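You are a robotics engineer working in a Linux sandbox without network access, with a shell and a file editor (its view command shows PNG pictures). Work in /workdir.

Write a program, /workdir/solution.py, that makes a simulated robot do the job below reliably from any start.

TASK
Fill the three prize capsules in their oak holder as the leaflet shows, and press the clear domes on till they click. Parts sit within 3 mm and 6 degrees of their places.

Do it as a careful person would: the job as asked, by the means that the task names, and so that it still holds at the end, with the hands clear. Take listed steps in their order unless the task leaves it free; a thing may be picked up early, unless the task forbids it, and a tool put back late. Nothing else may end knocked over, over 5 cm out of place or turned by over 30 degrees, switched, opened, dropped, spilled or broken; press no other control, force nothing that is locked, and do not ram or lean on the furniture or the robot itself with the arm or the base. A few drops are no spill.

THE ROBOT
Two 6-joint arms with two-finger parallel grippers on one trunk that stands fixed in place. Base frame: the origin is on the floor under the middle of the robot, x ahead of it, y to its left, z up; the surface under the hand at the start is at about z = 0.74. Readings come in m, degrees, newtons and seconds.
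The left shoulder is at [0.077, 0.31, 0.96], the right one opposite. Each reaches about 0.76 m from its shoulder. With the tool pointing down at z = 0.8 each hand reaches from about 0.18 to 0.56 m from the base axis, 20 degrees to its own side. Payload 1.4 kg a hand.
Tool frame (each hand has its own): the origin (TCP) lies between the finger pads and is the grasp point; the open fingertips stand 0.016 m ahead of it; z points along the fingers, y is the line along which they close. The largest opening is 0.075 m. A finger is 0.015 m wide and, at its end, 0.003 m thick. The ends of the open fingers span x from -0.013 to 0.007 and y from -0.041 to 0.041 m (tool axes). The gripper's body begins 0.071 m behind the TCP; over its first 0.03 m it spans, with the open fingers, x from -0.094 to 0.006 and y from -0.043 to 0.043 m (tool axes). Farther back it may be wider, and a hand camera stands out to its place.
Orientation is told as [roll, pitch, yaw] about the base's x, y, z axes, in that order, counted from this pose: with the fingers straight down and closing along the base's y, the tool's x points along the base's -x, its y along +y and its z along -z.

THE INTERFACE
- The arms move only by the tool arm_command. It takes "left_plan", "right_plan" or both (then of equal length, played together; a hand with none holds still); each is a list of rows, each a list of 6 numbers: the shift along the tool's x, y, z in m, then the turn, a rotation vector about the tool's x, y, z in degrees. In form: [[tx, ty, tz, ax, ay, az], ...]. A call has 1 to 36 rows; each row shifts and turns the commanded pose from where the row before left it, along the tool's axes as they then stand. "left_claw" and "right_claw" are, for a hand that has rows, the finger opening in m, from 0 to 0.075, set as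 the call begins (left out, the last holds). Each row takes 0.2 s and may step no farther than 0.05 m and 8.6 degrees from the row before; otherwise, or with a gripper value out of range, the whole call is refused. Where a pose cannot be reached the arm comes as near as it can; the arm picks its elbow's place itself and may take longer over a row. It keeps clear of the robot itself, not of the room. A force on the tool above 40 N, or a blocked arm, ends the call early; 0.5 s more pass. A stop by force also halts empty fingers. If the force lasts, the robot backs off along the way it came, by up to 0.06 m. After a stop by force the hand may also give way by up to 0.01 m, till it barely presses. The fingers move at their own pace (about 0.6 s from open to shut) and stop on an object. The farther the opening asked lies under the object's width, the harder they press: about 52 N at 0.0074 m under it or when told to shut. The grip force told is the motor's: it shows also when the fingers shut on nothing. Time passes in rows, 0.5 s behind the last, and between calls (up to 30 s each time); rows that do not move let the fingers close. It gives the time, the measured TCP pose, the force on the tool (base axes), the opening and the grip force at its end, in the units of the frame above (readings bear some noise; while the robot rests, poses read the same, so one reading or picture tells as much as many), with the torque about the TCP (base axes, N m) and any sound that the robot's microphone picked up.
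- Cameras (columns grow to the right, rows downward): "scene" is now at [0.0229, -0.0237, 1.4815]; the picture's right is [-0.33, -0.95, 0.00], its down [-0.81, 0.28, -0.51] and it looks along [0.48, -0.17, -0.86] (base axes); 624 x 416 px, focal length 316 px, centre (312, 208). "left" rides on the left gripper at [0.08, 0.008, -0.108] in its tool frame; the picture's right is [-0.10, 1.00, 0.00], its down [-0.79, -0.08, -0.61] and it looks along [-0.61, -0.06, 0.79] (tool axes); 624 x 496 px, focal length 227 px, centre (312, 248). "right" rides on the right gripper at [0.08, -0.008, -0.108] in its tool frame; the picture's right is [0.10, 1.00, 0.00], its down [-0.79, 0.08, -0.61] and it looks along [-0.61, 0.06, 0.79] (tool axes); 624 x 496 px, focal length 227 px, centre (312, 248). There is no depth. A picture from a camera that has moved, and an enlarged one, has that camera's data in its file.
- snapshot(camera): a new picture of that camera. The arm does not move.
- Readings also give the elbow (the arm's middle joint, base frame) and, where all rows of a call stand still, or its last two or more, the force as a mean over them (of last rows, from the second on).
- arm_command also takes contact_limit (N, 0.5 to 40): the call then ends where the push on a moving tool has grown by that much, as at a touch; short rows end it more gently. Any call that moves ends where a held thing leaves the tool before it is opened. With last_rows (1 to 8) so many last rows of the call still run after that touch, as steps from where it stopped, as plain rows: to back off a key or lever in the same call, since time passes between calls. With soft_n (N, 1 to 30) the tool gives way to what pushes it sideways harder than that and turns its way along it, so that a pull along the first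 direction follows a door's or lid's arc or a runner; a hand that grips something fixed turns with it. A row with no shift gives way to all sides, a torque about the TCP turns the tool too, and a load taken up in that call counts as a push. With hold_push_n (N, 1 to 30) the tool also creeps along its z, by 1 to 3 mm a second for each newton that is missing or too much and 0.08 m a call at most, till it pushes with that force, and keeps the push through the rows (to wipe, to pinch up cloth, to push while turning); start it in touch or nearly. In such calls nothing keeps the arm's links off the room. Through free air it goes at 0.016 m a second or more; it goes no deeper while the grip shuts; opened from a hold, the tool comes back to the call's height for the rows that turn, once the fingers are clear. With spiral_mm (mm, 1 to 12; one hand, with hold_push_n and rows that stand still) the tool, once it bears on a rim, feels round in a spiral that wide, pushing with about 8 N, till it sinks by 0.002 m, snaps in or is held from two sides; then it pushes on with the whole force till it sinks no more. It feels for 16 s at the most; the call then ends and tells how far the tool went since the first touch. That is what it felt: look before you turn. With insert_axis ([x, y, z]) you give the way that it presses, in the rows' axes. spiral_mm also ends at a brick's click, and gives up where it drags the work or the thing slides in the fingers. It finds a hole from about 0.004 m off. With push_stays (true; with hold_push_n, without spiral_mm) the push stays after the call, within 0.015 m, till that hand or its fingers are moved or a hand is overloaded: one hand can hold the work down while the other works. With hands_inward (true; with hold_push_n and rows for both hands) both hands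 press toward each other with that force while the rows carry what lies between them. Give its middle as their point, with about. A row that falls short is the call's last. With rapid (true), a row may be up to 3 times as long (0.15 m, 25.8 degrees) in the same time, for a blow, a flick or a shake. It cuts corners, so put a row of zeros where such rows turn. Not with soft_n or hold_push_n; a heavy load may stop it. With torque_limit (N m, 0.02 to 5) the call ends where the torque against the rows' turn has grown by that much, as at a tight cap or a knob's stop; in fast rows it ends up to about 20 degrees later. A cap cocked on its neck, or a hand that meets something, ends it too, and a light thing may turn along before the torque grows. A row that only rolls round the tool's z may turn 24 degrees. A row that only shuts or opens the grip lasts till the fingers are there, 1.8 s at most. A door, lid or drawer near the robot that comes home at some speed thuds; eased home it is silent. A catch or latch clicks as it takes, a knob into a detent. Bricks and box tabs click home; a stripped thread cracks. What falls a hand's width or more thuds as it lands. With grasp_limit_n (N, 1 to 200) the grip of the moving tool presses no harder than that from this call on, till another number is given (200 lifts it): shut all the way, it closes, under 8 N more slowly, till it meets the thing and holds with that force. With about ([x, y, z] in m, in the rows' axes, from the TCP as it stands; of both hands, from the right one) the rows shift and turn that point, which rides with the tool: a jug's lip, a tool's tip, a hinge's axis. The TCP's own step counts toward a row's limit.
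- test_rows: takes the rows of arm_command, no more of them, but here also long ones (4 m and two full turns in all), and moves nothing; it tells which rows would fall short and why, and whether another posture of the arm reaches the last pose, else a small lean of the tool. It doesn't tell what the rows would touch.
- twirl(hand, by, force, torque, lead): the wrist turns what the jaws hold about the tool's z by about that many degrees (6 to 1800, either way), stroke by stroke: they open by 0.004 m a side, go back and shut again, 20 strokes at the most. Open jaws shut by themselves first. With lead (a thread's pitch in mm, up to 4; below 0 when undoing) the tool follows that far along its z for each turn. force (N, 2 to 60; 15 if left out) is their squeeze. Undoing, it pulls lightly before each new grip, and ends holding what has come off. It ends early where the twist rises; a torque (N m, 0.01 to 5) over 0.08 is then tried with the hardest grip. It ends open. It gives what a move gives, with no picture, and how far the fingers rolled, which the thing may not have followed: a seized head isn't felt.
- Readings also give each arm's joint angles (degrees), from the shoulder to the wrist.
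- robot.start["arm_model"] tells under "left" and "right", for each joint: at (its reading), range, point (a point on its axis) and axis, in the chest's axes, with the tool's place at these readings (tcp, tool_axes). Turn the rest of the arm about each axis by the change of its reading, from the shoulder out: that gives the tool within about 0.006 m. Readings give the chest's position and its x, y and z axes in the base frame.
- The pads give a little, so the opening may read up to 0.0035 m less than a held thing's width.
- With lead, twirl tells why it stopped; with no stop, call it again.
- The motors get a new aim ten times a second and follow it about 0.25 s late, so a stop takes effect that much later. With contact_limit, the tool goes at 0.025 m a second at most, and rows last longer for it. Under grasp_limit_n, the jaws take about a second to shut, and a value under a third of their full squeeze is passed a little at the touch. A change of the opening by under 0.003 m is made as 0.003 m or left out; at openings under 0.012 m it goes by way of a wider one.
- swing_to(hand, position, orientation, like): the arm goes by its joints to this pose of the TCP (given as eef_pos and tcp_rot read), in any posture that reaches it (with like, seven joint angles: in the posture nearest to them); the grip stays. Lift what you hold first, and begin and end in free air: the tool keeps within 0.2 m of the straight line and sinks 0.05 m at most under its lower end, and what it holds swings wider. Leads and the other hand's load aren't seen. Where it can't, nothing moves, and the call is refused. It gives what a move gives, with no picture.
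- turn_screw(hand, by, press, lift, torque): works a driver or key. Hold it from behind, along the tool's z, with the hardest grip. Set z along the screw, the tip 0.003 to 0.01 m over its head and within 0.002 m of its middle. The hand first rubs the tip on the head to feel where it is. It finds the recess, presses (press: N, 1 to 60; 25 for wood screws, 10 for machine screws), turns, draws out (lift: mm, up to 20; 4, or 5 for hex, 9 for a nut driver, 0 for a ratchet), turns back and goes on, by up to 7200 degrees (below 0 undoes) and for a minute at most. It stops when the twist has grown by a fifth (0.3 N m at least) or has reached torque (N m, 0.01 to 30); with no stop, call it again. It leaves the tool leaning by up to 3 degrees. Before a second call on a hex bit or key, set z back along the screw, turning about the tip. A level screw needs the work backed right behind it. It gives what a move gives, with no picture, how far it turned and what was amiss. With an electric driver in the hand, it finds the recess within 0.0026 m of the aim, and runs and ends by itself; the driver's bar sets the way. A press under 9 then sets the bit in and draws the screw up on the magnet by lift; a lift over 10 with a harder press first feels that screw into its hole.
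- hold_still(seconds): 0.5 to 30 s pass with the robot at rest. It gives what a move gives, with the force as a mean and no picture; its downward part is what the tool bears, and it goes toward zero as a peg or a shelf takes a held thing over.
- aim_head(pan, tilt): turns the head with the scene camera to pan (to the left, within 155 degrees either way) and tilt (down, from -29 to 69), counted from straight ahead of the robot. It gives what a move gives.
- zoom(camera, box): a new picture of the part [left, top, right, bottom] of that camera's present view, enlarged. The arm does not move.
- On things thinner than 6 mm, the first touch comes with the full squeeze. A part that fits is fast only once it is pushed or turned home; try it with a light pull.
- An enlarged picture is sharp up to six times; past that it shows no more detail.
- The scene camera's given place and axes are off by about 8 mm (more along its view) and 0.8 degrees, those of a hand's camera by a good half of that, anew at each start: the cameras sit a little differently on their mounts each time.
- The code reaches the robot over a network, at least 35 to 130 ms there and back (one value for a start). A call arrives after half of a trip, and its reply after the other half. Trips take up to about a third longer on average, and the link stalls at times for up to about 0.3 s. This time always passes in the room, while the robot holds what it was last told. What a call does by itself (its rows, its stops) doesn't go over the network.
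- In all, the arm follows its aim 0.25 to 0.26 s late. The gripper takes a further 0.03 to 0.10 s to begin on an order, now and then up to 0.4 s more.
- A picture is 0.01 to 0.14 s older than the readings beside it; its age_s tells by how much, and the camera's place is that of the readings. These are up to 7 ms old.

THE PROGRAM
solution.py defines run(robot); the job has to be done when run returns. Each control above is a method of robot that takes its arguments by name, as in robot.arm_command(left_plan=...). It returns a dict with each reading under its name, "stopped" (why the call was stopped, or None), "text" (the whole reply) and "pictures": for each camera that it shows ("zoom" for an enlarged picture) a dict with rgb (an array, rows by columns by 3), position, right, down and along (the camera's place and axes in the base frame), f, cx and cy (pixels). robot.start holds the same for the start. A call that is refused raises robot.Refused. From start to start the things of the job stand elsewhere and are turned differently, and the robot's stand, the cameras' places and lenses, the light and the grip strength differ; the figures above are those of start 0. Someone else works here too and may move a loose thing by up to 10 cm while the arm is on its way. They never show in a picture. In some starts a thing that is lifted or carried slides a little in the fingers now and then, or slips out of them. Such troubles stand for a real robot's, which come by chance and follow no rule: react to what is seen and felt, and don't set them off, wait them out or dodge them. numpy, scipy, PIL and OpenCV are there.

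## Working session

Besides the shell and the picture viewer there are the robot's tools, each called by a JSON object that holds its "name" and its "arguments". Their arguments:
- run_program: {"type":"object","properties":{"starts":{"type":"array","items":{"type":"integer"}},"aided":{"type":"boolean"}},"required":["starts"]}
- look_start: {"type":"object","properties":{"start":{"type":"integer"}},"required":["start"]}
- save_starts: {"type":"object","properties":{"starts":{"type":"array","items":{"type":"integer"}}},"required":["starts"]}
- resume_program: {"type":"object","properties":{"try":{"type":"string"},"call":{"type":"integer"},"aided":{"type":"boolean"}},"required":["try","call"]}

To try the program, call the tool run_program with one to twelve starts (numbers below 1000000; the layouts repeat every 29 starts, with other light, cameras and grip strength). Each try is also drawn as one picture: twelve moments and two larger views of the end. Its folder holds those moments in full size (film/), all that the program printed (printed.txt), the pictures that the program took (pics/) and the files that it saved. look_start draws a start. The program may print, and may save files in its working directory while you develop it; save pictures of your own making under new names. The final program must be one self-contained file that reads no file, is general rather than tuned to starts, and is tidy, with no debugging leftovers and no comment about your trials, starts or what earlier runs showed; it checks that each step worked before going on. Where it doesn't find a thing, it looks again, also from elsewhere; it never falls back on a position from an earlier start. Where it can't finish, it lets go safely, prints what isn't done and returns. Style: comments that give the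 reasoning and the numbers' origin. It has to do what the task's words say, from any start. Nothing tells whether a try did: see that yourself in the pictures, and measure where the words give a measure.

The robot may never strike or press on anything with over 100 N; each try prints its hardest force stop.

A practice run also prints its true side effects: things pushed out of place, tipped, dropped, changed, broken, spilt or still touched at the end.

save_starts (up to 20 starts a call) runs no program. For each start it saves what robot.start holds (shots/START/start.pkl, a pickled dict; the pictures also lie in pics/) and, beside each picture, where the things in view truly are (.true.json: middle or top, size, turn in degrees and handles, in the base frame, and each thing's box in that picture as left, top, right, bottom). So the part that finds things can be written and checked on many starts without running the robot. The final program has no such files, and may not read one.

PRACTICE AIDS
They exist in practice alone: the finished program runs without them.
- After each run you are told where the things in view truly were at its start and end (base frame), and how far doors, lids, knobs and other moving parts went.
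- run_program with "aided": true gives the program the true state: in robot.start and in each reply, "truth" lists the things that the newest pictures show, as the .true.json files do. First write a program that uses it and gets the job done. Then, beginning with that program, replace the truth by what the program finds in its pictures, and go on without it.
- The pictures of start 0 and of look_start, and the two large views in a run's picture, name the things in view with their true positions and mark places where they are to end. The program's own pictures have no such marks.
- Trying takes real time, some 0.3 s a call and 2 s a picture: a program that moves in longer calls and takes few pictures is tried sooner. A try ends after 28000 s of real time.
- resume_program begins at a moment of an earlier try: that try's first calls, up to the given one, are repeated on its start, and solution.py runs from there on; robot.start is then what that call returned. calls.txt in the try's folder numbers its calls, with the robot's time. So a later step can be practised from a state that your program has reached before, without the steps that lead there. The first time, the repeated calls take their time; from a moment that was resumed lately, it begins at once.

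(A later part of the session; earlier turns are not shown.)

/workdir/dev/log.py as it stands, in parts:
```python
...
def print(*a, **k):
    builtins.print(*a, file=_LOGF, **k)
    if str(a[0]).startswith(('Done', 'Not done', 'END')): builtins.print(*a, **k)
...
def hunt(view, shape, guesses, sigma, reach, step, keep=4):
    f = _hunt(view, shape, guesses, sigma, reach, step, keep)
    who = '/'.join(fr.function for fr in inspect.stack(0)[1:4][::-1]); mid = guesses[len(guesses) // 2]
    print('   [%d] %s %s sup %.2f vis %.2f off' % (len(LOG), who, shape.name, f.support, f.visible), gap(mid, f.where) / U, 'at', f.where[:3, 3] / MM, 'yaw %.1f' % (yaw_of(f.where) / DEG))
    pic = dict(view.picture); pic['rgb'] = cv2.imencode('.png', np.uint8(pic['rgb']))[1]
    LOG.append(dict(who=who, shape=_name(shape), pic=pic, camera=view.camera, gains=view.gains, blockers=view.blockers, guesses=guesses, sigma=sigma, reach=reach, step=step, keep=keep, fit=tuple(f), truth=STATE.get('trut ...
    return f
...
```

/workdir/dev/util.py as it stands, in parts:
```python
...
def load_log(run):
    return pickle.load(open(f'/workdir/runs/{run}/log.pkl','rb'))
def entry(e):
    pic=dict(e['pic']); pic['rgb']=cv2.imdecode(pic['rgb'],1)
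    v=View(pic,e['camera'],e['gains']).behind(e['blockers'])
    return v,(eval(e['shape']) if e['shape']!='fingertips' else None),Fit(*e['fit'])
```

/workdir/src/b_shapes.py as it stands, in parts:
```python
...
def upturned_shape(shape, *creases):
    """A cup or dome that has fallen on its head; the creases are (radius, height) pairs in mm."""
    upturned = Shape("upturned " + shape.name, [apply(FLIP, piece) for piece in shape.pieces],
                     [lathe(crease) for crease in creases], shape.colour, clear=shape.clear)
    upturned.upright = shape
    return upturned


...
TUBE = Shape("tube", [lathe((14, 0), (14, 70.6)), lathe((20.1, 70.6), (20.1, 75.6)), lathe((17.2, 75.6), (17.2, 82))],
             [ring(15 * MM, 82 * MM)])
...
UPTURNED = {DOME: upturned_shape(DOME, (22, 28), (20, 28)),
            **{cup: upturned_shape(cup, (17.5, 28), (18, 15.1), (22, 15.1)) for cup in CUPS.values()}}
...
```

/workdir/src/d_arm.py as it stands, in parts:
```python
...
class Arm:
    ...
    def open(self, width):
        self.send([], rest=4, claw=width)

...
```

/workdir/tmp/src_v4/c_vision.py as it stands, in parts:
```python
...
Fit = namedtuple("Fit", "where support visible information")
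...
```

```bash
cd /workdir; cat src/c_vision.py; cat dev/log.py dev/show.py dev/util.py dev/ex19.py dev/build.sh
```

```text
# ---------------------------------------------------------------- pictures

def given_camera(picture):
    axes = np.c_[picture["right"], picture["down"], picture["along"]]
    return pose(picture["position"], Rotation.from_matrix(axes).as_matrix())


def enlarged(robot, name, camera, focal, centre, points):
    """A picture of that camera which just holds the points, enlarged six times at the most."""
    local = apply(inverse(camera), points)
    pixels = np.clip(centre + focal * local[:, :2] / np.maximum(local[:, 2:], 5 * MM), 0, 2 * centre)
    low, high = pixels.min(0), pixels.max(0)
    half = centre * np.clip(((high - low) / 2 / centre).max(), 1 / 6, 1)
    middle = np.clip((low + high) / 2, half, 2 * centre - half)
    box = [float(value) for value in (*(middle - half), *(middle + half))]
    return robot.zoom(camera=name, box=box)["pictures"]["zoom"]


def around(shape, where, margin):
    """Corners of a box that holds the thing with a margin."""
    low, high = shape.points.min(0) - margin, shape.points.max(0) + margin
    return apply(where, np.stack(np.meshgrid(*zip(low, high)), -1).reshape(-1, 3))


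def white_balance(picture):
    """Gains that make the table, which fills most of the picture, grey."""
    table = np.median(picture["rgb"].reshape(-1, 3), 0)
    return table.mean() / table


def obstructed(eye, points, solids, margin):
    """Which lines from the eye to the points cut one of these convex solids, grown by the margin."""
    hidden = np.zeros(len(points), bool)
    for faces in solids:
        at_eye = faces[:, :3] @ eye + faces[:, 3] - margin
        nearing = at_eye - (points @ faces[:, :3].T + faces[:, 3] - margin)
        share = at_eye / np.where(nearing == 0, 1e-12, nearing)
        enters = np.where(nearing >= 0, share, 0).max(1)
        leaves = np.where(nearing < 0, share, 1).min(1)
        hidden |= np.maximum(enters, 0) < np.minimum(leaves, 1)
    return hidden


class View:
    """A picture with the best known pose of its camera; gains take out its colour cast."""

    def __init__(self, picture, camera, gains=(1, 1, 1)):
        self.rgb = picture["rgb"].astype(np.float32) * np.float32(gains)
        self.focal, self.centre = picture["f"], np.array([picture["cx"], picture["cy"]])
        self.size = np.array(self.rgb.shape[1::-1])
        self.camera = camera
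        smooth = cv2.GaussianBlur(self.rgb, (0, 0), 0.8)
        self.tone = np.sqrt(smooth + 8)  # the root lets edges in shadow count as well
        red, green, blue = cv2.split(smooth)
        a, b = red - (green + blue) / 2, (green - blue) * 0.866
        self.hue = np.degrees(np.arctan2(b, a))  # glare adds white, which leaves the hue alone
        self.chroma = np.hypot(a, b) / (smooth.max(2) + 20)
        self.grains, self.colours = {}, {}
        self.blockers, self.faces = [], []

    def behind(self, blockers):
        """The same view, knowing that these convex pieces hide what lies behind them."""
        view = copy.copy(self)
        view.blockers = [piece for piece in blockers if self.overlaps(piece)]
        view.faces = [faces_of(piece) for piece in view.blockers]
        return view

    def seen_from(self, frame):
        """The same view, told in the axes of that frame."""
        view = copy.copy(self)
        view.camera = inverse(frame) @ self.camera
        return view.behind([apply(inverse(frame), piece) for piece in self.blockers])

    def overlaps(self, piece):
        pixels = self.project(piece)
        return np.all(pixels.max(0) > 0) and np.all(pixels.min(0) < self.size)

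    def hides(self, points):
        """Which points' lines of sight pass through a blocker, or within 0.8 mm of it."""
        return obstructed(self.camera[:3, 3], points, self.faces, 0.8 * MM)

    def local(self, points):
        return (np.asarray(points) - self.camera[:3, 3]) @ self.camera[:3, :3]

    def project(self, points):
        local = self.local(points)
        return self.centre + self.focal * local[..., :2] / np.maximum(local[..., 2:], 5 * MM)

    def rays(self, pixels):
        flat = (np.asarray(pixels, float) - self.centre) / self.focal
        return np.concatenate([flat, np.ones_like(flat[..., :1])], -1) @ self.camera[:3, :3].T

    def on_level(self, pixels, z):
        rays, eye = self.rays(pixels), self.camera[:3, 3]
        return eye + rays * (z - eye[2]) / rays[..., 2:]

    def scale(self, point):
        """Pixels per metre at that point."""
        return self.focal / self.local(point)[2]

    def shows(self, pixels, margin=2):
        return np.all((pixels > margin) & (pixels < self.size - margin), -1)

    def likeness(self, shape):
        """From 0 to 1 for each pixel: how well it has that thing's colour."""
        if shape.colour not in self.colours:
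            hue, hue_range, chroma = shape.colour
            off = np.abs((self.hue - hue + 180) % 360 - 180) / hue_range
            strong = np.clip(self.chroma / chroma * 1.5 - 1, 0, 1)
            self.colours[shape.colour] = np.clip(2.5 - 2 * off, 0, 1) * strong
        return self.colours[shape.colour]

    def grain(self, width):
        """The way that edges run, as cosine and sine of twice their angle; faint ones count too."""
        width = round(width)
        if width not in self.grains:
            grey = cv2.GaussianBlur(self.tone.mean(2), (0, 0), 0.35 * width)
            down, right = np.gradient(grey)
            field = np.dstack([right ** 2 - down ** 2, 2 * right * down])
            self.grains[width] = field / (right ** 2 + down ** 2 + (0.12 / width) ** 2)[..., None]
        return self.grains[width]

    def uncovered(self, pieces):
        """1 where none of these convex pieces covers the picture, else 0."""
        mask = np.ones(self.rgb.shape[:2], np.float32)
        for piece in pieces:
            cv2.fillConvexPoly(mask, np.int32(hull_of(self.project(piece))), 0)
        return mask


def sample(image, pixels):
    """Image values at an array (rows, columns, 2) of pixel places; a pixel's middle is at .5."""
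    return cv2.remap(image, (pixels - 0.5).astype(np.float32), None, cv2.INTER_LINEAR,
                     borderMode=cv2.BORDER_REPLICATE)


def hull_order(pixels):
    return cv2.convexHull(pixels.astype(np.float32), returnPoints=False)[:, 0]


def hull_of(pixels):
    return pixels[hull_order(pixels)]


def outward(polygon):
    along = np.roll(polygon, -1, 0) - polygon
    length = np.linalg.norm(along, axis=1) + 1e-9
    return np.c_[along[:, 1], -along[:, 0]] / length[:, None], length


def outside(polygon, pixels):
    """How far pixels lie outside a convex polygon (below 0 inside)."""
    normals = outward(polygon)[0]
    return (pixels @ normals.T - (polygon * normals).sum(1)).max(-1)


def placed(shape, where):
    return [apply(where, piece) for piece in shape.pieces]


def edges_of(view, shape, where, count):
    """Points on the edges that the thing shows: own place, normal in the picture, and the
    number of the edge (first the pieces' outlines, then the creases)."""
    pixels = [view.project(piece) for piece in placed(shape, where)]
    orders = [hull_order(p) for p in pixels]
    hulls = [p[order] for p, order in zip(pixels, orders)]
    loops = [piece[order] for piece, order in zip(shape.pieces, orders)] + list(shape.creases)
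    spacing = max(min(outward(hull_of(np.vstack(hulls)))[1].sum(), view.size.sum()) / count, 1.0)
    eye = apply(inverse(where), view.camera[:3, 3])
    points, normals, numbers = [], [], []
    for i, loop in enumerate(loops):
        normal, length = outward(view.project(apply(where, loop)))
        middle = view.project(apply(where, loop.mean(0)))
        normal *= np.sign(((view.project(apply(where, loop)) - middle) * normal).sum())
        ends = np.cumsum(length)
        run = np.arange(spacing / 2, ends[-1], max(spacing, ends[-1] / (4 * count)))
        side = np.searchsorted(ends, run)
        share = 1 - (ends[side] - run) / length[side]
        at = loop[side] + share[:, None] * (np.roll(loop, -1, 0)[side] - loop[side])
        seen = view.project(apply(where, at))
        beyond = np.array([outside(hull, seen) for hull in hulls])
        if i < len(hulls):
            keep = (np.all(np.delete(beyond, i, 0) > 0.3, 0) | shape.clear) & (at[:, 2] > shape.cut)
        else:  # where a crease runs along the outline, it counts once
            keep = (beyond.min(0) < -1.5) & ~obstructed(eye, at, shape.solids, -0.05 * MM)
        points.append(at[keep])
        normals.append(normal[side][keep])
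        numbers.append(np.full(keep.sum(), i))
    return np.vstack(points), np.vstack(normals), np.concatenate(numbers)


def visible_edges(view, shape, where, count=240):
    """The same for the edges that nothing else hides, with their share of all."""
    points, normals, numbers = edges_of(view, shape, where, count)
    world = apply(where, points)
    keep = view.shows(view.project(world)) & ~view.hides(world)
    return points[keep], normals[keep], numbers[keep], keep.sum() / max(len(keep), 1)


def slopes(image, pixels, normals, reach):
    """The image's slope along each normal: (offsets, slopes by point, offset and channel)."""
    step = 0.5 if reach < 6 else 1.0
    offsets = np.arange(-np.ceil(reach) - 2 * step, np.ceil(reach) + 2.1 * step, step)
    values = sample(image, pixels[:, None] + normals[:, None] * offsets[None, :, None])
    values = values.reshape(len(pixels), len(offsets), -1)
    return offsets[1:-1], (values[:, 2:] - values[:, :-2]) / (2 * step)


def peaks(offsets, strength, reach):
    """The nearest strong peak of each row, to a fraction of a pixel: (offset, strength)."""
    middle = strength[:, 1:-1]
    is_peak = (middle >= strength[:, :-2]) & (middle >= strength[:, 2:])
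    merit = is_peak * np.sqrt(np.maximum(middle, 0)) * np.exp(-0.5 * (offsets[1:-1] / reach) ** 2)
    rows, best = np.arange(len(strength)), merit.argmax(1) + 1
    before, top, after = (strength[rows, best + k] for k in (-1, 0, 1))
    fine = np.clip((before - after) / np.minimum(2 * (before - 2 * top + after), -1e-9), -0.5, 0.5)
    return offsets[best] + fine * (offsets[1] - offsets[0]), top * (merit.max(1) > 0)


# Where a thing was found. support is the share of its visible edges that the picture has too,
# visible the share of its edges in sight, information the inverse of the pose's covariance.
Fit = namedtuple("Fit", "where support visible information")


def fit(view, shape, guess, sigma, reach, start=None):
    """Move a thing's model till its edges lie on the picture's.

    guess and sigma are what is known beforehand; edges are sought up to reach (m) away.
    While the reach is long the outline is sought by its colour, so other edges don't lure it.
    """
    where = guess if start is None else start
    scale = view.scale(where[:3, 3])
    last = max(2.0, 0.5 * MM * scale)
    reach = max(reach * scale, last)
    reaches = np.r_[np.geomspace(reach, last, 2 + int(3 * np.log(reach / last))), last, last]
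    for reach in reaches:
        points, normals, numbers, visible = visible_edges(view, shape, where)
        if len(points) < 15:
            return Fit(where, 0.0, visible, np.zeros((6, 6)))
        pixels = view.project(apply(where, points))
        offsets, slope = slopes(view.tone, pixels, normals, reach)
        if shape.signs:  # white shows best in blue, even over the yellow of oak
            contrast = -1.7 * slope[..., 2] * np.take(shape.signs, numbers)[:, None]
        else:
            contrast = np.linalg.norm(slope, axis=2)
        if shape.colour and reach > 2 * last:
            outline = numbers < len(shape.pieces)
            contrast[outline] = -2 * slopes(view.likeness(shape), pixels, normals, reach)[1][outline, :, 0]
        offset, strength = peaks(offsets, contrast, reach)
        found = strength > 0.12
        targets = pixels + normals * offset[:, None]
        for _ in range(4):
            world = apply(where, points)
            local = view.local(world)
            miss = ((targets - view.project(world)) * normals).sum(1)
            pull = np.c_[normals, -(normals * local[:, :2]).sum(1) / local[:, 2]]
            pull = (pull * view.focal / local[:, 2:]) @ view.camera[:3, :3].T
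            jacobian = np.c_[pull, np.cross(world - where[:3, 3], pull)]
            # Neighbouring points err alike, so each is trusted only to half the reach.
            weight = found / (1 + (miss / (0.3 * reach)) ** 2) ** 2 / (0.5 * reach) ** 2
            information = jacobian.T @ (jacobian * weight[:, None])
            step = np.linalg.solve(information + np.diag(sigma ** -2.0),
                                   jacobian.T @ (weight * miss) + gap(where, guess) / sigma ** 2)
            where = nudged(where, step)
    # The outline and each crease count alike: long edges may lie on a shadow's, small holes won't.
    groups = np.maximum(numbers - len(shape.pieces) + 1, 0)
    weights = 1 / np.maximum(np.bincount(groups), 30)[groups]
    return Fit(where, np.average(found & (np.abs(miss) < 0.45 * last), weights=weights), visible, information)


def level_grid(reach, step):
    ticks = np.arange(-reach, reach + step / 2, step)
    return np.stack(np.meshgrid(ticks, ticks, [0.0]), -1).reshape(-1, 3)


def search(view, shape, guess, reach, step):
    """Try the thing at every point of a level grid round the guess; gives the best (score, pose).

    The score, up to 1, is for edges that run the right way and, where the thing has a colour,
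    for that colour just inside its outline and not outside.
    """
    shifts = level_grid(reach, step)
    points, normals, numbers = edges_of(view, shape, guess, 48)
    if not len(points):  # it would be a mere speck
        return 0.0, guess
    pixels = view.project(apply(guess, points) + shifts[:, None])
    slack = max(1.5, step * view.scale(guess[:3, 3]))
    depth = view.local(guess[:3, 3])[2]
    in_front = [piece for piece in view.blockers if view.local(piece)[:, 2].min() < depth]
    known = view.shows(pixels) * sample(view.uncovered(in_front), pixels)
    doubled = np.c_[normals[:, 0] ** 2 - normals[:, 1] ** 2, 2 * normals[:, 0] * normals[:, 1]]
    merit = (sample(view.grain(slack), pixels) * doubled).sum(-1)
    if shape.colour:
        inner, outer = (sample(view.likeness(shape), pixels + k * slack * normals) for k in (-1.5, 1.5))
        merit = np.where(numbers < len(shape.pieces), 0.3 * merit + 0.7 * (inner - outer), merit)
    scores = (merit * known).sum(1) / np.maximum(known.sum(1), 0.4 * len(points) + 1)
    return scores.max(), shifted(guess, shifts[scores.argmax()])


def hunt(view, shape, guesses, sigma, reach, step, keep=4):
    """Search round each guess, fit the most promising finds, and give the best fit.

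    A fit may stick on a neighbouring edge, so the best is begun again from all sides, mostly
    along what the picture fixes least, till that no longer helps.
    """
    finds = sorted((search(view, shape, guess, reach, step) for guess in guesses), key=lambda f: -f[0])
< truncated lines 307-342 >
...tone, view.project(points)) for points in rings)
        ridge = np.sqrt(np.clip(((on - inner) * (on - outer)).sum(-1), 0, 1))
        as_ring = np.mean((ridge - 0.12) * sample(free, pixels) * in_sight, 1).max()
        as_glint = np.mean((sample(glint, pixels) - 0.15) * sample(cv2.erode(free, margin), pixels) * in_sight)
        signs.append(as_glint + 0.6 * as_ring)
    return np.array(signs)


def charm_in(view, charm, cup, yaws):
    """The pose of the charm on the floor of this cup (a Thing), at one of these yaws (degrees).

    In there its sides are too dark for edges, so its lit top is matched as an area, in the
    picture redrawn as if seen from straight above. The loop decides between like ways round.
    """
    cell, half, reach = 0.15 * MM, 130, 40  # the last two in cells
    ticks = np.arange(-half, half + 1) * cell
    plane = np.dstack([*np.meshgrid(ticks, ticks), np.full((len(ticks),) * 2, CUP_FLOOR + 11.2 * MM)])
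    pixels = view.project(apply(cup.where, plane))
    at_rim = view.on_level(pixels, cup.where[2, 3] + CUP_HEIGHT) - cup.where[:3, 3]
    in_sight = np.hypot(at_rim[..., 0], at_rim[..., 1]) < CUP_MOUTH - 1 * MM
    own, other = (np.cos((shape.colour[0] - np.array([0, 120, 240])) * DEG) for shape in (charm, cup.shape))
    tint = sample(view.rgb, pixels) @ (own - other)  # above 0 for the charm's colour, below for the cup's
    share = np.clip((tint / max(np.percentile(tint[in_sight], 90), 1) - 0.1) / 0.8, 0, 1) * in_sight
    votes, scores, poses = np.float32(2 * share - in_sight), [], []
    for yaw in np.multiply(yaws, DEG):
        face = np.zeros((2 * (half - reach) + 1,) * 2, np.uint8)
        for sector in charm.face:
            corners = sector @ turn(UP * yaw)[:2, :2].T / cell + half - reach
            cv2.fillConvexPoly(face, np.int32(hull_of(corners) * 16), 1, shift=4)
        match = cv2.matchTemplate(votes, cv2.GaussianBlur(np.float32(face), (0, 0), 2), cv2.TM_CCORR)
        _, score, _, place = cv2.minMaxLoc(match)
        scores.append(score / max(share.sum(), 1))
        poses.append(cup.where @ upright([*(np.array(place) - reach) * cell, CUP_FLOOR], yaw))
    scores = np.array(scores)
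    best = np.flatnonzero(scores >= maximum_filter1d(scores, 61, mode="wrap"))
    ways = [(scores[k], way) for k in best for way in ways_round(charm, poses[k])]
    signs = loop_signs(view.behind(rim_pieces(cup.where)), charm, [way for _, way in ways])
    return ways[np.argmax([score for score, _ in ways] + 0.5 * signs)][1]


def ways_round(charm, where):
    """The poses in which a charm has the same outline as in this one."""
    return variants(where, yaws=np.arange(charm.folds) * 360 / charm.folds)




# ======================= DEV LOGGING (not in the final program)
import pickle, time, inspect
U = np.array([MM] * 3 + [DEG] * 3)
np.set_printoptions(linewidth=200, suppress=True, precision=1)
LOG = []; STATE = {}
import builtins
_LOGF = open('log.txt', 'w', buffering=1)
def print(*a, **k):
    builtins.print(*a, file=_LOGF, **k)
    if str(a[0]).startswith(('Done', 'Not done', 'END')): builtins.print(*a, **k)
_view_init = View.__init__
def _vi(self, picture, camera, gains=(1, 1, 1)):
    _view_init(self, picture, camera, gains); self.picture, self.gains = picture, gains
View.__init__ = _vi
def _name(shape):
    for k, v in CUPS.items():
        if shape is v: return "CUPS['%s']" % k
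        if shape is v.seated: return "CUPS['%s'].seated" % k
    for k, v in CHARMS.items():
        if shape is v: return "CHARMS['%s']" % k
    return {id(DOME): 'DOME', id(DOME.lifted): 'DOME.lifted', id(HOLDER): 'HOLDER'}.get(id(shape), shape.name)
_hunt = hunt
def hunt(view, shape, guesses, sigma, reach, step, keep=4):
    f = _hunt(view, shape, guesses, sigma, reach, step, keep)
    who = '/'.join(fr.function for fr in inspect.stack(0)[1:4][::-1]); mid = guesses[len(guesses) // 2]
    print('   [%d] %s %s sup %.2f vis %.2f off' % (len(LOG), who, shape.name, f.support, f.visible), gap(mid, f.where) / U, 'at', f.where[:3, 3] / MM, 'yaw %.1f' % (yaw_of(f.where) / DEG))
    pic = dict(view.picture); pic['rgb'] = cv2.imencode('.png', np.uint8(pic['rgb']))[1]
    LOG.append(dict(who=who, shape=_name(shape), pic=pic, camera=view.camera, gains=view.gains, blockers=view.blockers, guesses=guesses, sigma=sigma, reach=reach, step=step, keep=keep, fit=tuple(f), truth=STATE.get('truth'), call=STATE['calls']))
    return f
_loop_signs = loop_signs
def loop_signs(*a):
    s = _loop_signs(*a); print('   loop', np.round(s * 100)); return s
class Spy:
    def __init__(self, robot): self.r = robot; self.Refused = robot.Refused; self.start = robot.start; STATE['calls'] = 0
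    def __getattr__(self, name):
        def call(**k):
            r = getattr(self.r, name)(**k); STATE['calls'] += 1; STATE['t'] = r.get('t', STATE.get('t'))
            if r.get('truth'): STATE['truth'] = r['truth']
            extra = [l for l in r.get('text', '').split('\n') if l.startswith(('heard', 'stopped'))]
            if r.get('stopped') or extra: print('   !! call', STATE['calls'], name, r.get('stopped'), extra)
            return r
        return call
def _trace(owner, name, show=lambda *a, **k: '', after=lambda r, *a, **k: ''):
    f = getattr(owner, name) if owner else globals()[name]
    def g(*a, **k):
        text = show(*a, **k)
        if text: print('%s %s  (call %d, t %.0f, cpu %.0f)' % (name, text, STATE['calls'], STATE.get('t') or 0, time.process_time()))
        n = STATE['calls']; r = f(*a, **k); STATE['n'] = STATE['calls'] - n
        text = after(r, *a, **k)
        if text: print('  ', name, '->', text)
        return r
    setattr(owner, name, g) if owner else globals().__setitem__(name, g)
def _plan(p): return '%s cost %.1f lean %.0f goal %s yaw %.0f' % (p.arm.side, p.cost, np.degrees(np.arccos(-p.hold[2, 2])), p.goal[:2, 3] / MM, yaw_of(p.goal) / DEG)
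def _truth(shape, where):
    T = [t for t in STATE.get('truth') or [] if shape.name.split()[-1] in t['name']]
    if not T: return ''
    t = min(T, key=lambda t: np.linalg.norm(np.array(t['centre'][:2]) - where[:2, 3])); return 'TRUTH %s yaw %.0f tilt %s' % (t['centre'], t['yaw'] + 90, t['tilt'])
_trace(Job, 'achieve', lambda j, s, a: '== ' + s.__name__ + ' ' + ' '.join(getattr(x, 'name', '') for x in a))
_trace(Job, 'carry', lambda j, t, p, put: '%s at %s %s %s' % (t.shape.name, t.where[:3, 3] / MM, put.__name__, _plan(p)))
_trace(Job, 'turn_cup', lambda j, s, a: '%.1f' % (a / DEG))
_trace(Job, 'survey', after=lambda r, j, *a: ' '.join('%s(%d,%d)' % (t.shape.name.split()[0], *(t.where[:2, 3] / MM)) for t in j.room.things[len(j.fitted):]))
_charm_in = charm_in
def charm_in(view, c, cup, yaws):
    r = _charm_in(view, c, cup, yaws); s = cup.where; pic = dict(view.picture); pic['rgb'] = cv2.imencode('.png', np.uint8(pic['rgb']))[1]
    print('   [%d] charm_in %s: rel cup %s yaw %.1f ' % (len(LOG), 'head' if view.camera[2, 3] > 1.2 else 'hand', gap(s, r)[:2] / MM, wrap(yaw_of(r) - yaw_of(s)) / DEG) + _truth(c, s) + ' cup ' + _truth(CUPS['pink'], s)[6:29])
    LOG.append(dict(who='x/charm_in', shape=_name(c), pic=pic, camera=view.camera, gains=view.gains, blockers=[], cup=s, fit=(r, 0, 0, 0), truth=STATE.get('truth'), call=STATE['calls']))
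    return r
_trace(Job, 'slide', lambda j, c, way, mark: '%s %s' % (way[:2] / MM, mark.shape.name))
_trace(Job, 'filled', after=lambda r, j, c, s: str(r))
_trace(Job, 'still_home', after=lambda r, j, c, s: str(r))
_trace(Job, 'covered', after=lambda r, j, s: '%s ' % r + _truth(DOME, s))
_trace(Job, 'line_up', after=lambda r, j, sh, p, *a: 'goal moved %s' % (gap(p.goal, r[1])[:3] / MM))
_trace(Job, 'in_place', after=lambda r, j, c, s: '%s ' % r + _truth(c, s) + ' cup ' + _truth(CUPS['pink'], s))
_trace(Job, 'close_up', after=lambda r, j, t: r.shape in CHARMS.values() and 'yaw %.1f ' % (yaw_of(r.where) / DEG) + _truth(*r))
_trace(Arm, 'settle', after=lambda r, a, t, *x: '%s n %d miss %s F %s' % (r, STATE['n'], gap(a.tool, t) / U, a.reply[a.side + '_force']))
_trace(Arm, 'close', after=lambda r, a, f: 'width %.1f' % (a.width / MM))
_trace(Arm, 'press', after=lambda r, a, *x: 'n %d clicked %d' % (STATE['n'], a.clicked))
_survey = Job.survey
def survey(j, *a):
    _survey(j, *a)
    if len(STATE.setdefault('rooms', [])) < 1 or STATE.get('keep'): STATE['rooms'].append(0); pickle.dump((j.room.holder, j.room.distances, [(_name(s), w) for s, w in j.room.things]), open('room.pkl', 'wb'))
Job.survey = survey
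_run = run
def run(robot):
    try: _run(Spy(robot))
    finally:
        print('END calls', STATE['calls'], 't', STATE.get('t'), 'cpu %.0f' % time.process_time()); pickle.dump(LOG, open('log.pkl', 'wb'))

import traceback
_let_go = Job.let_go
def let_go(j):
    tb = traceback.format_exc()
    if 'Trouble' not in tb.strip().split('\n')[-1]: print('EXC', tb); builtins.print('EXC', tb[-120:]) if not STATE.get('exc') else 0; STATE['exc'] = 1
    _let_go(j)
Job.let_go = let_go
# usage: show.py run idx... [-c cols] [-k scale] [-r (raw too)]
exec(open('/workdir/dev/util.py').read())
a=sys.argv[1:]; opt=lambda f,d:(type(d)(a.pop(a.index(f)+1)),a.remove(f))[0] if f in a else d
cols=opt('-c',3);k=opt('-k',0.8);raw=opt('-r',0); crop=opt('-p',0)
ims=[];lab=[];cache={}
for x in a:
    if '_' in x: run=x; L=load_log(run); continue
    e=L[int(x)]; v,sh,f=entry(e); cr=(f.where[:3,3]+UP*sh.height/2,crop) if crop else None
    if raw: ims.append(overlay(v,[],k,cr)); lab.append('')
    ims.append(overlay(v,[(sh,f.where)],k,cr)); lab.append(f"{run[:3]} {x} {e['who'].split('/')[-2:]} {f.support:.2f}")
sheet(ims,cols,labels=lab)
import sys,glob,pickle,json,time
from PIL import Image
for _f in sorted(glob.glob('/workdir/src/[a-z]_*.py')): exec(compile(open(_f).read(),_f,'exec'))
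np.set_printoptions(linewidth=200,suppress=True,precision=2)
def overlay(view,items,k=1,crop=None):
    im=cv2.resize(np.clip(255*(view.rgb/255)**.75,0,255).astype(np.uint8),None,fx=k,fy=k,interpolation=cv2.INTER_CUBIC)
    for it in items:
        shape,where=it[:2]; pts=visible_edges(view.behind(it[2]) if len(it)>2 and len(it[2]) else view,shape,where,count=70)[0]
        P=apply(where,pts)
        if hasattr(shape,'loop'): P=np.vstack([P,apply(where,shape.loop+ring(2*MM,0,0,8))])
        for u in view.project(P): cv2.circle(im,(int((u[0]*k-.5)*16),int((u[1]*k-.5)*16)),14,(0,255,255) if len(it)<4 else it[3],-1,cv2.LINE_AA,4)
    if crop is not None:
        c=view.project(crop[0])*k; im=cv2.getRectSubPix(im,(crop[1],crop[1]),(float(c[0]),float(c[1])))
    return im
def sheet(ims,cols,name='/workdir/tmp/m.png',labels=None):
    h=max(i.shape[0] for i in ims);w=max(i.shape[1] for i in ims); W=np.zeros((h*((len(ims)+cols-1)//cols),w*cols,3),np.uint8)
    for i,m in enumerate(ims):
        m=m.copy()
        if labels: cv2.putText(m,str(labels[i]),(3,13),0,.45,(255,255,0),1,cv2.LINE_AA)
        W[h*(i//cols):h*(i//cols)+m.shape[0],w*(i%cols):w*(i%cols)+m.shape[1]]=m
    Image.fromarray(W).save(name)
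def grey_gains(rgb):
    m=np.median(rgb.reshape(-1,3),0); return m.mean()/m
from scipy.spatial import cKDTree
U=np.array([MM]*3+[DEG]*3)
def refine(build,x,sx,obs,rounds=5,reach=2.5,verbose=True):
    """obs: list of [view,pose,blockers,prior pose,sigma]; joint shape fit, poses marginalised"""
    x=np.array(x,float);x0=x.copy();sx=np.array(sx,float)
    for it in range(rounds):
        sh=build(x); Hs=np.diag(sx**-2.);g=(x0-x)/sx**2; sup=[];rms=[]
        alts=[build(x+.05*np.eye(len(x))[i]*np.minimum(sx,1)) for i in range(len(x))]
        for o in obs:
            v,w,bl,pr,sg=o; v=v.behind(bl); f=fit(v,sh,pr,sg,.0008,start=w); o[1]=w=f.where; sup.append(f.support)
            pts,n,_,_=visible_edges(v,sh,w); W=apply(w,pts); u=v.project(W); rc=max(reach,.0005*v.scale(w[:3,3]))
            off,sl=slopes(v.tone,u,n,rc); m,stv=peaks(off,np.linalg.norm(sl,axis=2),rc)
            wt=(stv>.12)/(1+(m/(.3*rc))**2)**2/(.5*rc)**2; rms.append(np.sqrt((wt*m*m).sum()/wt.sum()))
            Jp=np.array([((v.project(apply(nudged(w,1e-5*e),pts))-u)*n).sum(1)/1e-5 for e in np.eye(6)]).T
            def dist(s2):
                p2,n2,_=edges_of(v,s2,w,900); u2=v.project(apply(w,p2)); d,i=cKDTree(np.c_[u2,3*n2]).query(np.c_[u,3*n]); return np.clip(((u2[i]-u)*n2[i]).sum(1),-1.5,1.5)*(d<2)
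            d0=dist(sh); Jx=np.array([(dist(a)-d0)/(.05*min(sx[i],1)) for i,a in enumerate(alts)]).T
            A=Jp.T@(Jp*wt[:,None])+np.diag(sg**-2.); B=Jp.T@(Jx*wt[:,None]); b=Jp.T@(wt*m)+gap(w,pr)/sg**2
            Hs+=Jx.T@(Jx*wt[:,None])-B.T@np.linalg.solve(A,B); g+=Jx.T@(wt*m)-B.T@np.linalg.solve(A,b)
        x=x+np.linalg.solve(Hs,g)
        if verbose: print(it,x,'sup',np.mean(sup).round(3),'rms',np.mean(rms).round(3))
    print('sd',np.sqrt(np.diag(np.linalg.inv(Hs))), 'sups',np.round(sup,2))
    return x

def plot(series,title='',w=300,h=220):
    im=np.full((h,w,3),255,np.uint8); X=np.concatenate([s[0] for s in series]);Y=np.concatenate([s[1] for s in series])
    x0,x1,y0,y1=X.min(),X.max()+1e-9,Y.min(),Y.max()+1e-9
    cols=[(0,0,200),(200,0,0),(0,140,0),(0,0,0),(200,120,0)]
    for s,c in zip(series,cols):
        P=np.c_[10+(np.array(s[0])-x0)/(x1-x0)*(w-20),h-20-(np.array(s[1])-y0)/(y1-y0)*(h-45)]
        if len(s)<3: cv2.polylines(im,[np.int32(P*16)],False,c,1,cv2.LINE_AA,4)
        for p in P: cv2.circle(im,(int(p[0]),int(p[1])),2,c,-1)
    cv2.putText(im,f'{title}',(3,12),0,.4,(0,0,0),1,cv2.LINE_AA); cv2.putText(im,f'x {x0:.2f}..{x1:.2f} y {y0:.2f}..{y1:.2f}',(3,h-4),0,.4,(0,0,0),1,cv2.LINE_AA)
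    return im

def load_log(run):
    return pickle.load(open(f'/workdir/runs/{run}/log.pkl','rb'))
def entry(e):
    pic=dict(e['pic']); pic['rgb']=cv2.imdecode(pic['rgb'],1)
    v=View(pic,e['camera'],e['gains']).behind(e['blockers'])
    return v,(eval(e['shape']) if e['shape']!='fingertips' else None),Fit(*e['fit'])

_trace(Job, 'hand_over', lambda j, s, p: s.name)
def run(robot):
    robot = Spy(robot)
    robot.start['pictures'] = {s: robot.snapshot(camera=s)['pictures'][s] for s in ('left', 'right')}
    job = Job(robot); job.face_holder()
    def tilts(): return [(t['name'].split()[-1], t['centre'][:2], t['tilt']) for t in robot.snapshot(camera='scene')['truth'] if ('capsule' in t['name'] or 'charm' in t['name']) and t['tilt'] > 5]
    try:
        for arm in job.arms: job.achieve(job.calibrate, (arm,))
        builtins.print(tilts()); job.survey()
        for t0 in [t for t in job.loose() if t.shape in UPTURNED]:
            try:
                job.survey(); t = min(job.loose(t0.shape), key=lambda t: apart(t.where, t0.where))
                print('LOOK', t.shape.name, _truth(*t))
                job.reach_for(t, best_plan(job.arms, job.room, t, t.where))
            except Trouble as e: print('Trying again', e); builtins.print(e); job.let_go()
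        job.park(); builtins.print(tilts())
    finally: pickle.dump(LOG, open('log.pkl', 'wb'))
#!/bin/bash
# usage: dev/build.sh [extra files]
cd /workdir; cat src/[a-z]_*.py "$@" > solution.py; python3 -c "import ast;ast.parse(open('solution.py').read())"
```

```bash
cd /workdir; export OMP_NUM_THREADS=1 OPENBLAS_NUM_THREADS=1
python3 - <<'E'
s=open('dev/util.py').read()
s=s.replace("""    return v,(eval(e['shape']) if e['shape']!='fingertips' else None),Fit(*e['fit'])""","""    up={u.name:u for u in UPTURNED.values()}; up['tube']=TUBE
    return v,(up[e['shape']] if e['shape'] in up else eval(e['shape']) if e['shape']!='fingertips' else None),Fit(*e['fit'])""")
open('dev/util.py','w').write(s)
E
cat runs/055_start1/log.txt | cut -c1-220 | sed -n 14,80p; python3 dev/show.py 055_start1 16 18 25 27 -c 4 -k 0.6 -r 1
```

```text
   [9] achieve/calibrate/calibrate holder sup 1.00 vis 1.00 off [-0.4  0.5  2.6  0.1  0.2 -0.2] at [467.4  65.  742.6] yaw 0.1
   [10] achieve/calibrate/calibrate holder sup 1.00 vis 1.00 off [-0.1 -2.3 -0.7  0.1  0.3 -0.1] at [467.8  62.2 739.3] yaw 0.2
   [11] achieve/calibrate/calibrate holder sup 0.97 vis 1.00 off [ 0.   1.5 -0.8  0.1 -0.   0.1] at [467.9  66.  739.2] yaw 0.5
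   [12] achieve/calibrate/calibrate holder sup 0.99 vis 1.00 off [-0.6  0.7 -0.   0.  -0.   0.1] at [467.3  65.2 740. ] yaw 0.4
   survey -> pink(378,-15) blue(400,109) green(318,164) star(265,83) heart(372,-137) flower(277,-134) dome(313,0) dome(365,62) dome(301,-45) tube(510,439)
   survey -> pink(378,-15) blue(400,109) green(318,164) star(265,83) heart(372,-137) flower(278,-134) dome(311,-1) dome(365,62) dome(301,-45) tube(510,439)
LOOK pink cup TRUTH [0.37, -0.01, 0.754] yaw 102 tilt 0
   [13] reach_for/hover/sight pink cup sup 0.89 vis 1.00 off [-0.8 -2.4  0.4  0.4  0.1 -0. ] at [377.6 -17.4 740.4] yaw -0.0
   [14] reach_for/hover/sight upturned pink cup sup 0.55 vis 1.00 off [-2.  -1.   2.9 -0.7 -0.6 -0. ] at [376.4 -16.1 742.9] yaw 0.0
   survey -> pink(376,-15) blue(400,109) green(318,164) star(265,83) heart(372,-137) flower(278,-134) dome(313,0) dome(365,62) dome(301,-45) tube(510,439)
LOOK blue cup TRUTH [0.397, 0.117, 0.754] yaw 55 tilt 180
   [15] reach_for/hover/sight blue cup sup 0.41 vis 1.00 off [-0.9 -0.5 -3.9  0.  -0.2 -0. ] at [399.7 109.2 736.1] yaw -0.0
   [16] reach_for/hover/sight upturned blue cup sup 0.58 vis 1.00 off [ 3.   2.2  0.4  0.1 -0.4  0. ] at [403.6 111.9 740.4] yaw -0.0
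carry upturned blue cup at [403.6 111.9 740.4] g left cost 1.1 lean 16 goal [403.6 111.9] yaw -0  (call 67, t 1498, cpu 21)
   [17] reach_for/hover/sight upturned blue cup sup 0.55 vis 1.00 off [ 0.2 -1.5  0.2  0.1 -0.2  0. ] at [403.8 110.4 740.6] yaw 0.0
   settle -> True n 0 miss [ 0.2  0.4 -0.7 -0.1  0.  -0.3] F [-0.4, 0.1, 0.8]
   settle -> True n 1 miss [ 0.5 -0.  -1.2  0.   0.2 -0.1] F [0.6, 0.9, 0.1]
   close -> width 42.9
hand_over upturned blue cup  (call 79, t 1531, cpu 21)
   [18] g/hand_over/sight blue cup sup 0.77 vis 1.00 off [-1.1  0.7 -4.6  1.1  0.4  0. ] at [-1.1  0.7 -4.6] yaw 0.0
   settle -> False n 23 miss [ 5.7 21.2  8.9 -0.1  0.3 -0.2] F [-1.0, 0.4, 0.2]
   [19] bring/held/in_hand upturned blue cup sup 0.57 vis 0.87 off [ 1.1 -0.   0.5 -0.2  0.9  0. ] at [ 1.1 -0.   0.5] yaw -1.3
   [20] bring/held/in_hand upturned blue cup sup 0.46 vis 0.92 off [-2.   1.   3.8 -0.2 -4.1  0. ] at [-2.   1.   3.8] yaw -1.3
   [21] bring/held/in_hand upturned blue cup sup 0.57 vis 0.88 off [ 1.1 -0.2  0.5 -0.6 -9.2  0. ] at [ 1.1 -0.2  0.5] yaw -1.3
   settle -> True n 0 miss [ 0.1 -1.9 -1.2 -0.2 -0.4  0.1] F [-0.1, 0.0, 0.0]
   settle -> True n 2 miss [-0.3 -0.4 -0.4 -0.1  0.3  0. ] F [0.3, -0.4, 0.1]
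Trying again the right hand doesn't get hold of the blue cup
   survey -> pink(376,-15) blue(461,359) green(317,164) star(268,83) heart(372,-137) flower(277,-133) dome(311,0) dome(303,-44) dome(365,62) tube(510,439)
LOOK green cup TRUTH [0.311, 0.171, 0.754] yaw 79 tilt 0
   [22] reach_for/hover/sight green cup sup 0.81 vis 1.00 off [-1.3  1.8  0.3 -0.1  0.1 -0. ] at [316.6 166.2 740.3] yaw -0.0
   [23] reach_for/hover/sight upturned green cup sup 0.48 vis 1.00 off [-0.6  3.5 -0.2 -0.3  0.1 -0. ] at [317.3 167.8 739.8] yaw -0.0
   survey -> pink(378,-15) blue(457,355) green(318,164) star(265,83) heart(372,-137) flower(277,-134) dome(311,0) dome(365,62) dome(303,-45) tube(510,439)
LOOK dome TRUTH [0.297, 0.005, 0.754] yaw 33 tilt 180
   [24] reach_for/hover/sight dome sup 0.39 vis 1.00 off [ 1.1 12.6 -0.1 -0.1 -0.2 -0. ] at [312.1  12.6 739.9] yaw -0.0
   [25] reach_for/hover/sight upturned dome sup 0.64 vis 0.96 off [-6.3 -0.7  2.   0.4 -0.4  0. ] at [304.7  -0.7 742. ] yaw -0.0
carry upturned dome at [304.7  -0.7 742. ] g right cost 0.7 lean 20 goal [304.7  -0.7] yaw -0  (call 138, t 1801, cpu 30)
   [26] reach_for/hover/sight upturned dome sup 0.64 vis 0.96 off [ 0.2 -0.1  0.5  0.4 -0.5  0. ] at [304.9  -0.8 742.5] yaw -0.0
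   settle -> True n 1 miss [-0.1  0.2 -1.3 -0.2  0.1 -0.1] F [0.8, -0.3, -0.2]
   settle -> True n 1 miss [ 0.6 -0.3 -0.7  0.1  0.  -0.4] F [0.1, -1.0, 0.5]
   close -> width 43.2
hand_over upturned dome  (call 148, t 1820, cpu 31)
   [27] g/hand_over/sight dome sup 0.62 vis 1.00 off [-3.7 -2.6 -2.3  0.6  2.2 -0. ] at [-3.7 -2.6 -2.3] yaw 0.0
   settle -> True n 2 miss [-1.2 -0.1 -2.   0.2  0.2 -0. ] F [0.6, 0.5, -0.4]
   settle -> True n 1 miss [-0.1 -1.6  0.9  0.2  0.  -0.2] F [0.5, 0.8, 0.5]
   settle -> True n 1 miss [-0.7 -0.8 -1.2  0.1 -0.2 -0.2] F [0.6, 0.3, 0.4]
   settle -> True n 1 miss [ 0.7 -1.7  1.7 -0.   0.1  0.2] F [0.1, -0.3, -0.5]
   close -> width 43.2
   [28] bring/held/in_hand dome sup 0.84 vis 0.91 off [-0.4 -0.4 -0.8 -1.  -2.2  0. ] at [-0.4 -0.4 -0.8] yaw -19.2
   [29] bring/held/in_hand dome sup 0.83 vis 0.90 off [-0.1 -0.3 -1.  -1.   7.8  0. ] at [-0.1 -0.3 -1. ] yaw -19.2
   [30] bring/held/in_hand dome sup 0.82 vis 0.90 off [ -0.4  -0.4  -0.9  -1.  -12.2  -0. ] at [-0.4 -0.4 -0.9] yaw -19.3
   settle -> True n 0 miss [ 2.4 -1.6  0.4  0.1 -0.1 -0.2] F [-0.9, 0.8, 0.5]
   settle -> True n 1 miss [-0.9 -0.2 -0.6 -0.2  0.   0. ] F [-0.8, 0.2, 0.4]
Trying again the dome had to be turned over
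   survey -> pink(376,-15) blue(457,355) green(318,164) star(265,83) heart(372,-137) flower(277,-134) dome(305,-34) dome(365,62) dome(458,259) tube(510,439)
LOOK dome TRUTH [0.358, 0.069, 0.754] yaw 201 tilt 0
   [31] reach_for/hover/sight dome sup 0.60 vis 1.00 off [-0.7  0.2  1.6  0.4 -0.  -0. ] at [364.3  63.2 741.6] yaw -0.0
   [32] reach_for/hover/sight upturned dome sup 0.35 vis 1.00 off [-4.1 -9.4 -0.5  0.   0.6  0. ] at [360.9  53.6 739.5] yaw 0.0
   survey -> pink(378,-15) blue(461,359) green(318,164) star(265,83) heart(372,-137) flower(277,-133) dome(305,-34) dome(458,259) dome(365,62) tube(510,439)
LOOK dome TRUTH [0.291, -0.028, 0.754] yaw 174 tilt 180
   [33] reach_for/hover/sight dome sup 0.44 vis 1.00 off [ -1.3 -11.3   3.3   0.1  -0.3  -0. ] at [303.7 -45.3 743.3] yaw -0.0
   [34] reach_for/hover/sight upturned dome sup 0.69 vis 1.00 off [-7.4 -1.8  2.4 -0.5 -0.2  0. ] at [297.6 -35.8 742.4] yaw 0.0
carry upturned dome at [297.6 -35.8 742.4] g left cost 0.5 lean 20 goal [297.6 -35.8] yaw 0  (call 188, t 1924, cpu 38)
   [35] reach_for/hover/sight upturned dome sup 0.70 vis 1.00 off [ 0.1 -0.5  0.3 -0.5 -0.1  0. ] at [297.7 -36.2 742.7] yaw 0.0
   settle -> True n 1 miss [ 1.  -0.2  0.4  0.2  0.1  0.3] F [0.0, 0.6, 0.7]
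   settle -> True n 2 miss [ 0.3 -0.1  0.2 -0.  -0.1  0.1] F [-0.4, 0.2, 0.5]
   close -> width 43.5
hand_over upturned dome  (call 199, t 1943, cpu 39)
```

View /workdir/tmp/m.png

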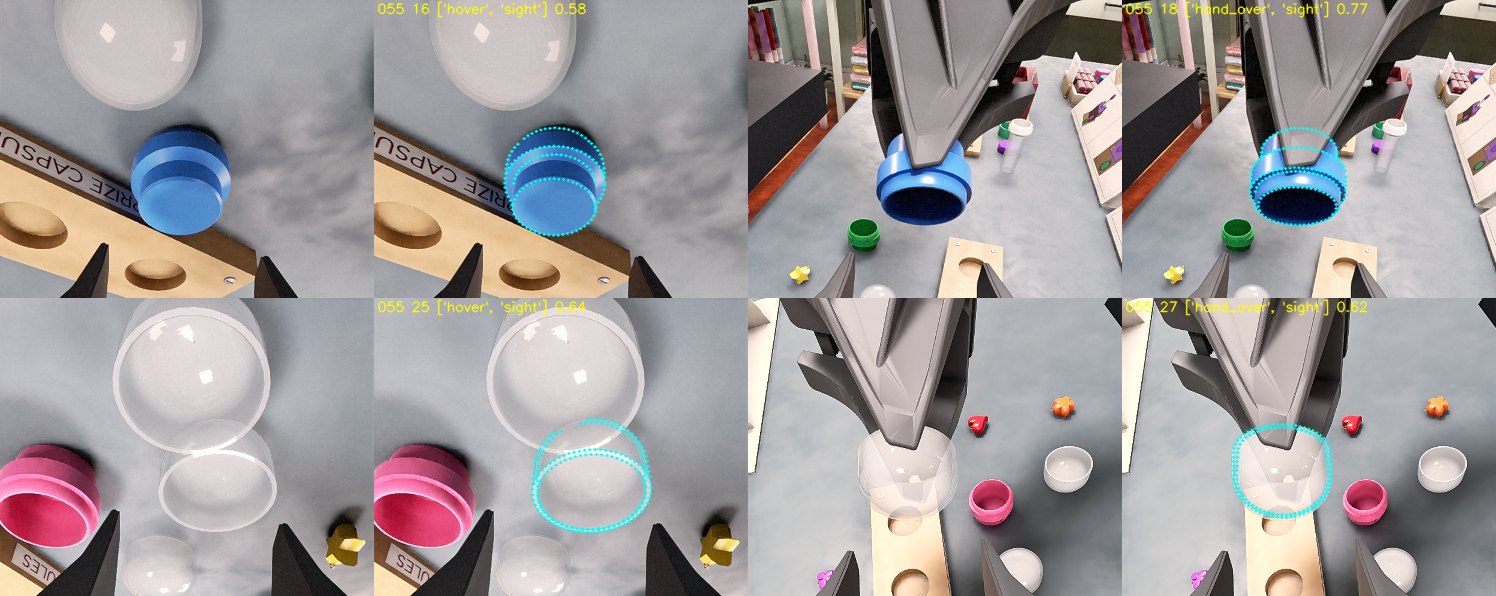

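```bash
cd /workdir; export OMP_NUM_THREADS=1 OPENBLAS_NUM_THREADS=1
sed -n 80,110p runs/055_start1/calls.txt | cut -c1-200; ls runs/055_start1; python3 dev/show.py 055_start1 16 -c 2 -k 3 -r 1 -p 700
```

```text
80 163.8 s arm_command
81 165.7 s arm_command
82 167.4 s arm_command
83 172.8 s arm_command
84 174.3 s arm_command
85 175.3 s arm_command
86 177.0 s arm_command
87 178.1 s hold_still
88 180.2 s arm_command
89 188.0 s arm_command
90 188.1 s snapshot
91 188.1 s zoom
92 188.2 s zoom
93 199.2 s arm_command
94 200.3 s hold_still
95 200.3 s zoom
96 202.2 s arm_command
97 203.6 s arm_command
98 205.7 s arm_command
99 207.3 s arm_command
100 210.2 s arm_command
101 212.2 s arm_command
102 214.1 s arm_command
103 215.5 s arm_command
104 220.5 s arm_command
105 221.4 s arm_command
106 223.4 s arm_command
107 224.4 s hold_still
108 226.4 s arm_command
109 232.9 s arm_command
110 233.0 s snapshot
calls.txt
film
film.png
log.pkl
log.txt
pics
printed.txt
room.pkl
solution.py
```

View /workdir/tmp/m.png

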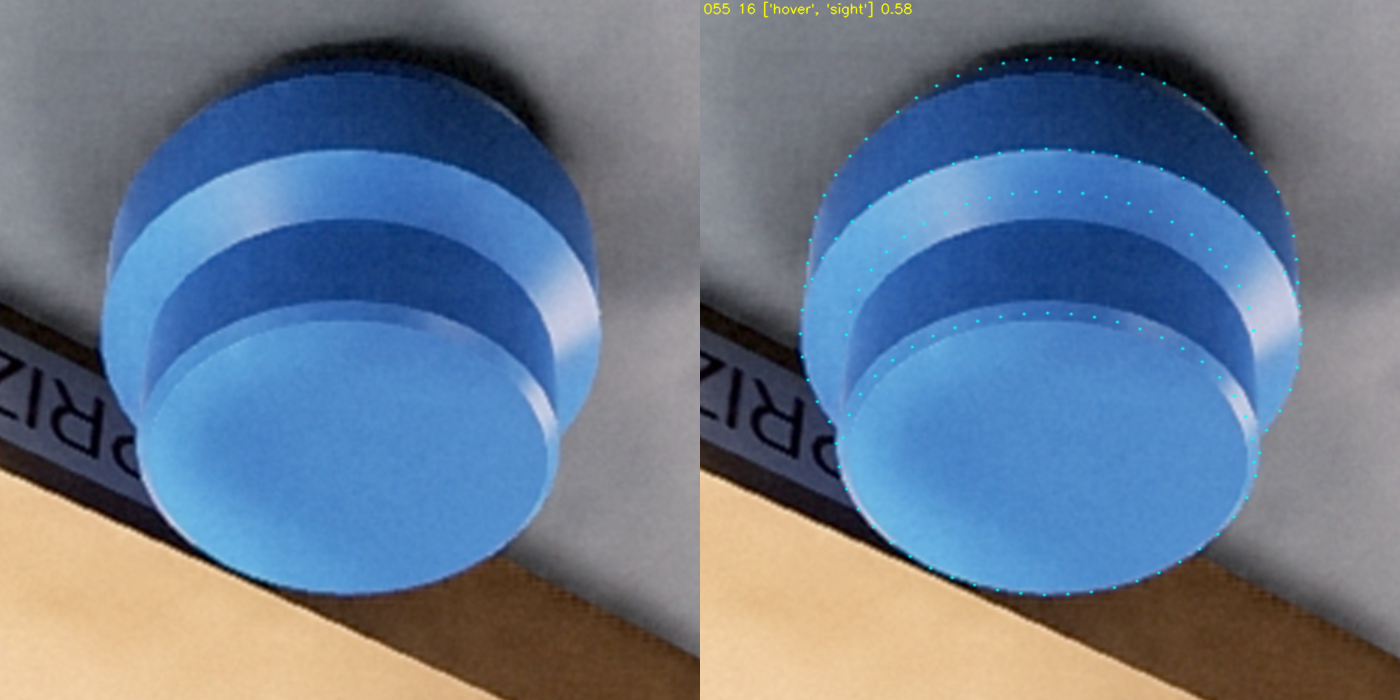

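```bash
cd /workdir; export OMP_NUM_THREADS=1 OPENBLAS_NUM_THREADS=1
sed -n 730,770p runs/055_start1/calls.txt | cut -c1-200 | tr '\n' ';'; cat dev/t82.py; cat > dev/t83.py <<'E'
exec(open('/workdir/dev/util.py').read())
L=load_log('055_start1')
for cre in ([(17.5, 28), (18, 15.1), (22, 15.1)],[(17,28),(18,27),(18,18),(22,15.1)],[(18,27),(18,18),(22,15.1)],[(18,27),(18,18),(22,15)],[(17.9,27),(18,18),(22,15)]):
    out=[]
    for i in (14,16,17,23):
        e=L[i]; v,sh,f=entry(e); s=upturned_shape(sh.upright,*cre)
        g=hunt(v,s,e['guesses'],e['sigma'],e['reach'],e['step']); out.append(round(g.support,2))
    print(cre,out)
E
python3 dev/t83.py
```

```text
730 1526.8 s arm_command;731 1528.7 s arm_command;732 1530.7 s arm_command;733 1535.7 s arm_command;734 1543.3 s arm_command;735 1551.0 s arm_command;736 1556.0 s arm_command;737 1557.0 s hold_still;738 1557.1 s zoom;739 1565.2 s arm_command;740 1572.9 s arm_command;741 1580.7 s arm_command;742 1588.4 s arm_command;743 1596.2 s arm_command;744 1603.9 s arm_command;745 1605.9 s arm_command;746 1613.7 s arm_command;747 1621.4 s arm_command;748 1629.2 s arm_command;749 1636.9 s arm_command;750 1644.7 s arm_command;751 1652.4 s arm_command;752 1654.6 s arm_command;753 1662.3 s arm_command;754 1670.1 s arm_command;755 1677.8 s arm_command;756 1685.6 s arm_command;757 1693.3 s arm_command;758 1701.1 s arm_command;759 1703.0 s arm_command;760 1710.8 s arm_command;761 1716.4 s arm_command;762 1717.7 s arm_command;763 1725.5 s arm_command;764 1730.0 s arm_command;765 1737.2 s arm_command;766 1738.7 s hold_still;767 1745.1 s arm_command;768 1746.1 s hold_still;769 1746.2 s zoom;770 1749.2 s arm_command;exec(open('/workdir/dev/util.py').read())
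class R: start=pickle.load(open(sorted(glob.glob('/workdir/shots/*/start.pkl'))[0],'rb'))
A=[Arm(R,s) for s in ('left','right')]
for g,t in (A,A[::-1]):
  for lean in (8,20,36,48):
    t0=time.time(); sh=CUPS['pink']; given=FLIP@hold_at(UPTURNED[sh],0.7,lean*DEG)
    w,h=meeting_poses(g,given,t,sh)
    print(g.side,lean,w[:3,3],w[:3,2],'ease',g.ease((w@given)[None])/DEG,t.ease(np.array([w@h,w@shifted(h,UP*.07)]))/DEG,round(np.degrees(np.arccos(-h[2,2]))),np.degrees(g.joints_for((w@given)[None])[0][0]).round(),np.degrees(t.joints_for((w@h)[None])[0][0]).round(),'cross',round((given[:3,1]@h[:3,1]),2),round(time.time()-t0,1))
[(17.5, 28), (18, 15.1), (22, 15.1)] [np.float64(0.55), np.float64(0.58), np.float64(0.55), np.float64(0.48)]
[(17, 28), (18, 27), (18, 18), (22, 15.1)] [np.float64(0.62), np.float64(0.95), np.float64(0.96), np.float64(0.57)]
[(18, 27), (18, 18), (22, 15.1)] [np.float64(0.51), np.float64(0.96), np.float64(0.96), np.float64(0.6)]
[(18, 27), (18, 18), (22, 15)] [np.float64(0.49), np.float64(0.96), np.float64(0.96), np.float64(0.59)]
[(17.9, 27), (18, 18), (22, 15)] [np.float64(0.45), np.float64(0.95), np.float64(0.97), np.float64(0.56)]
```

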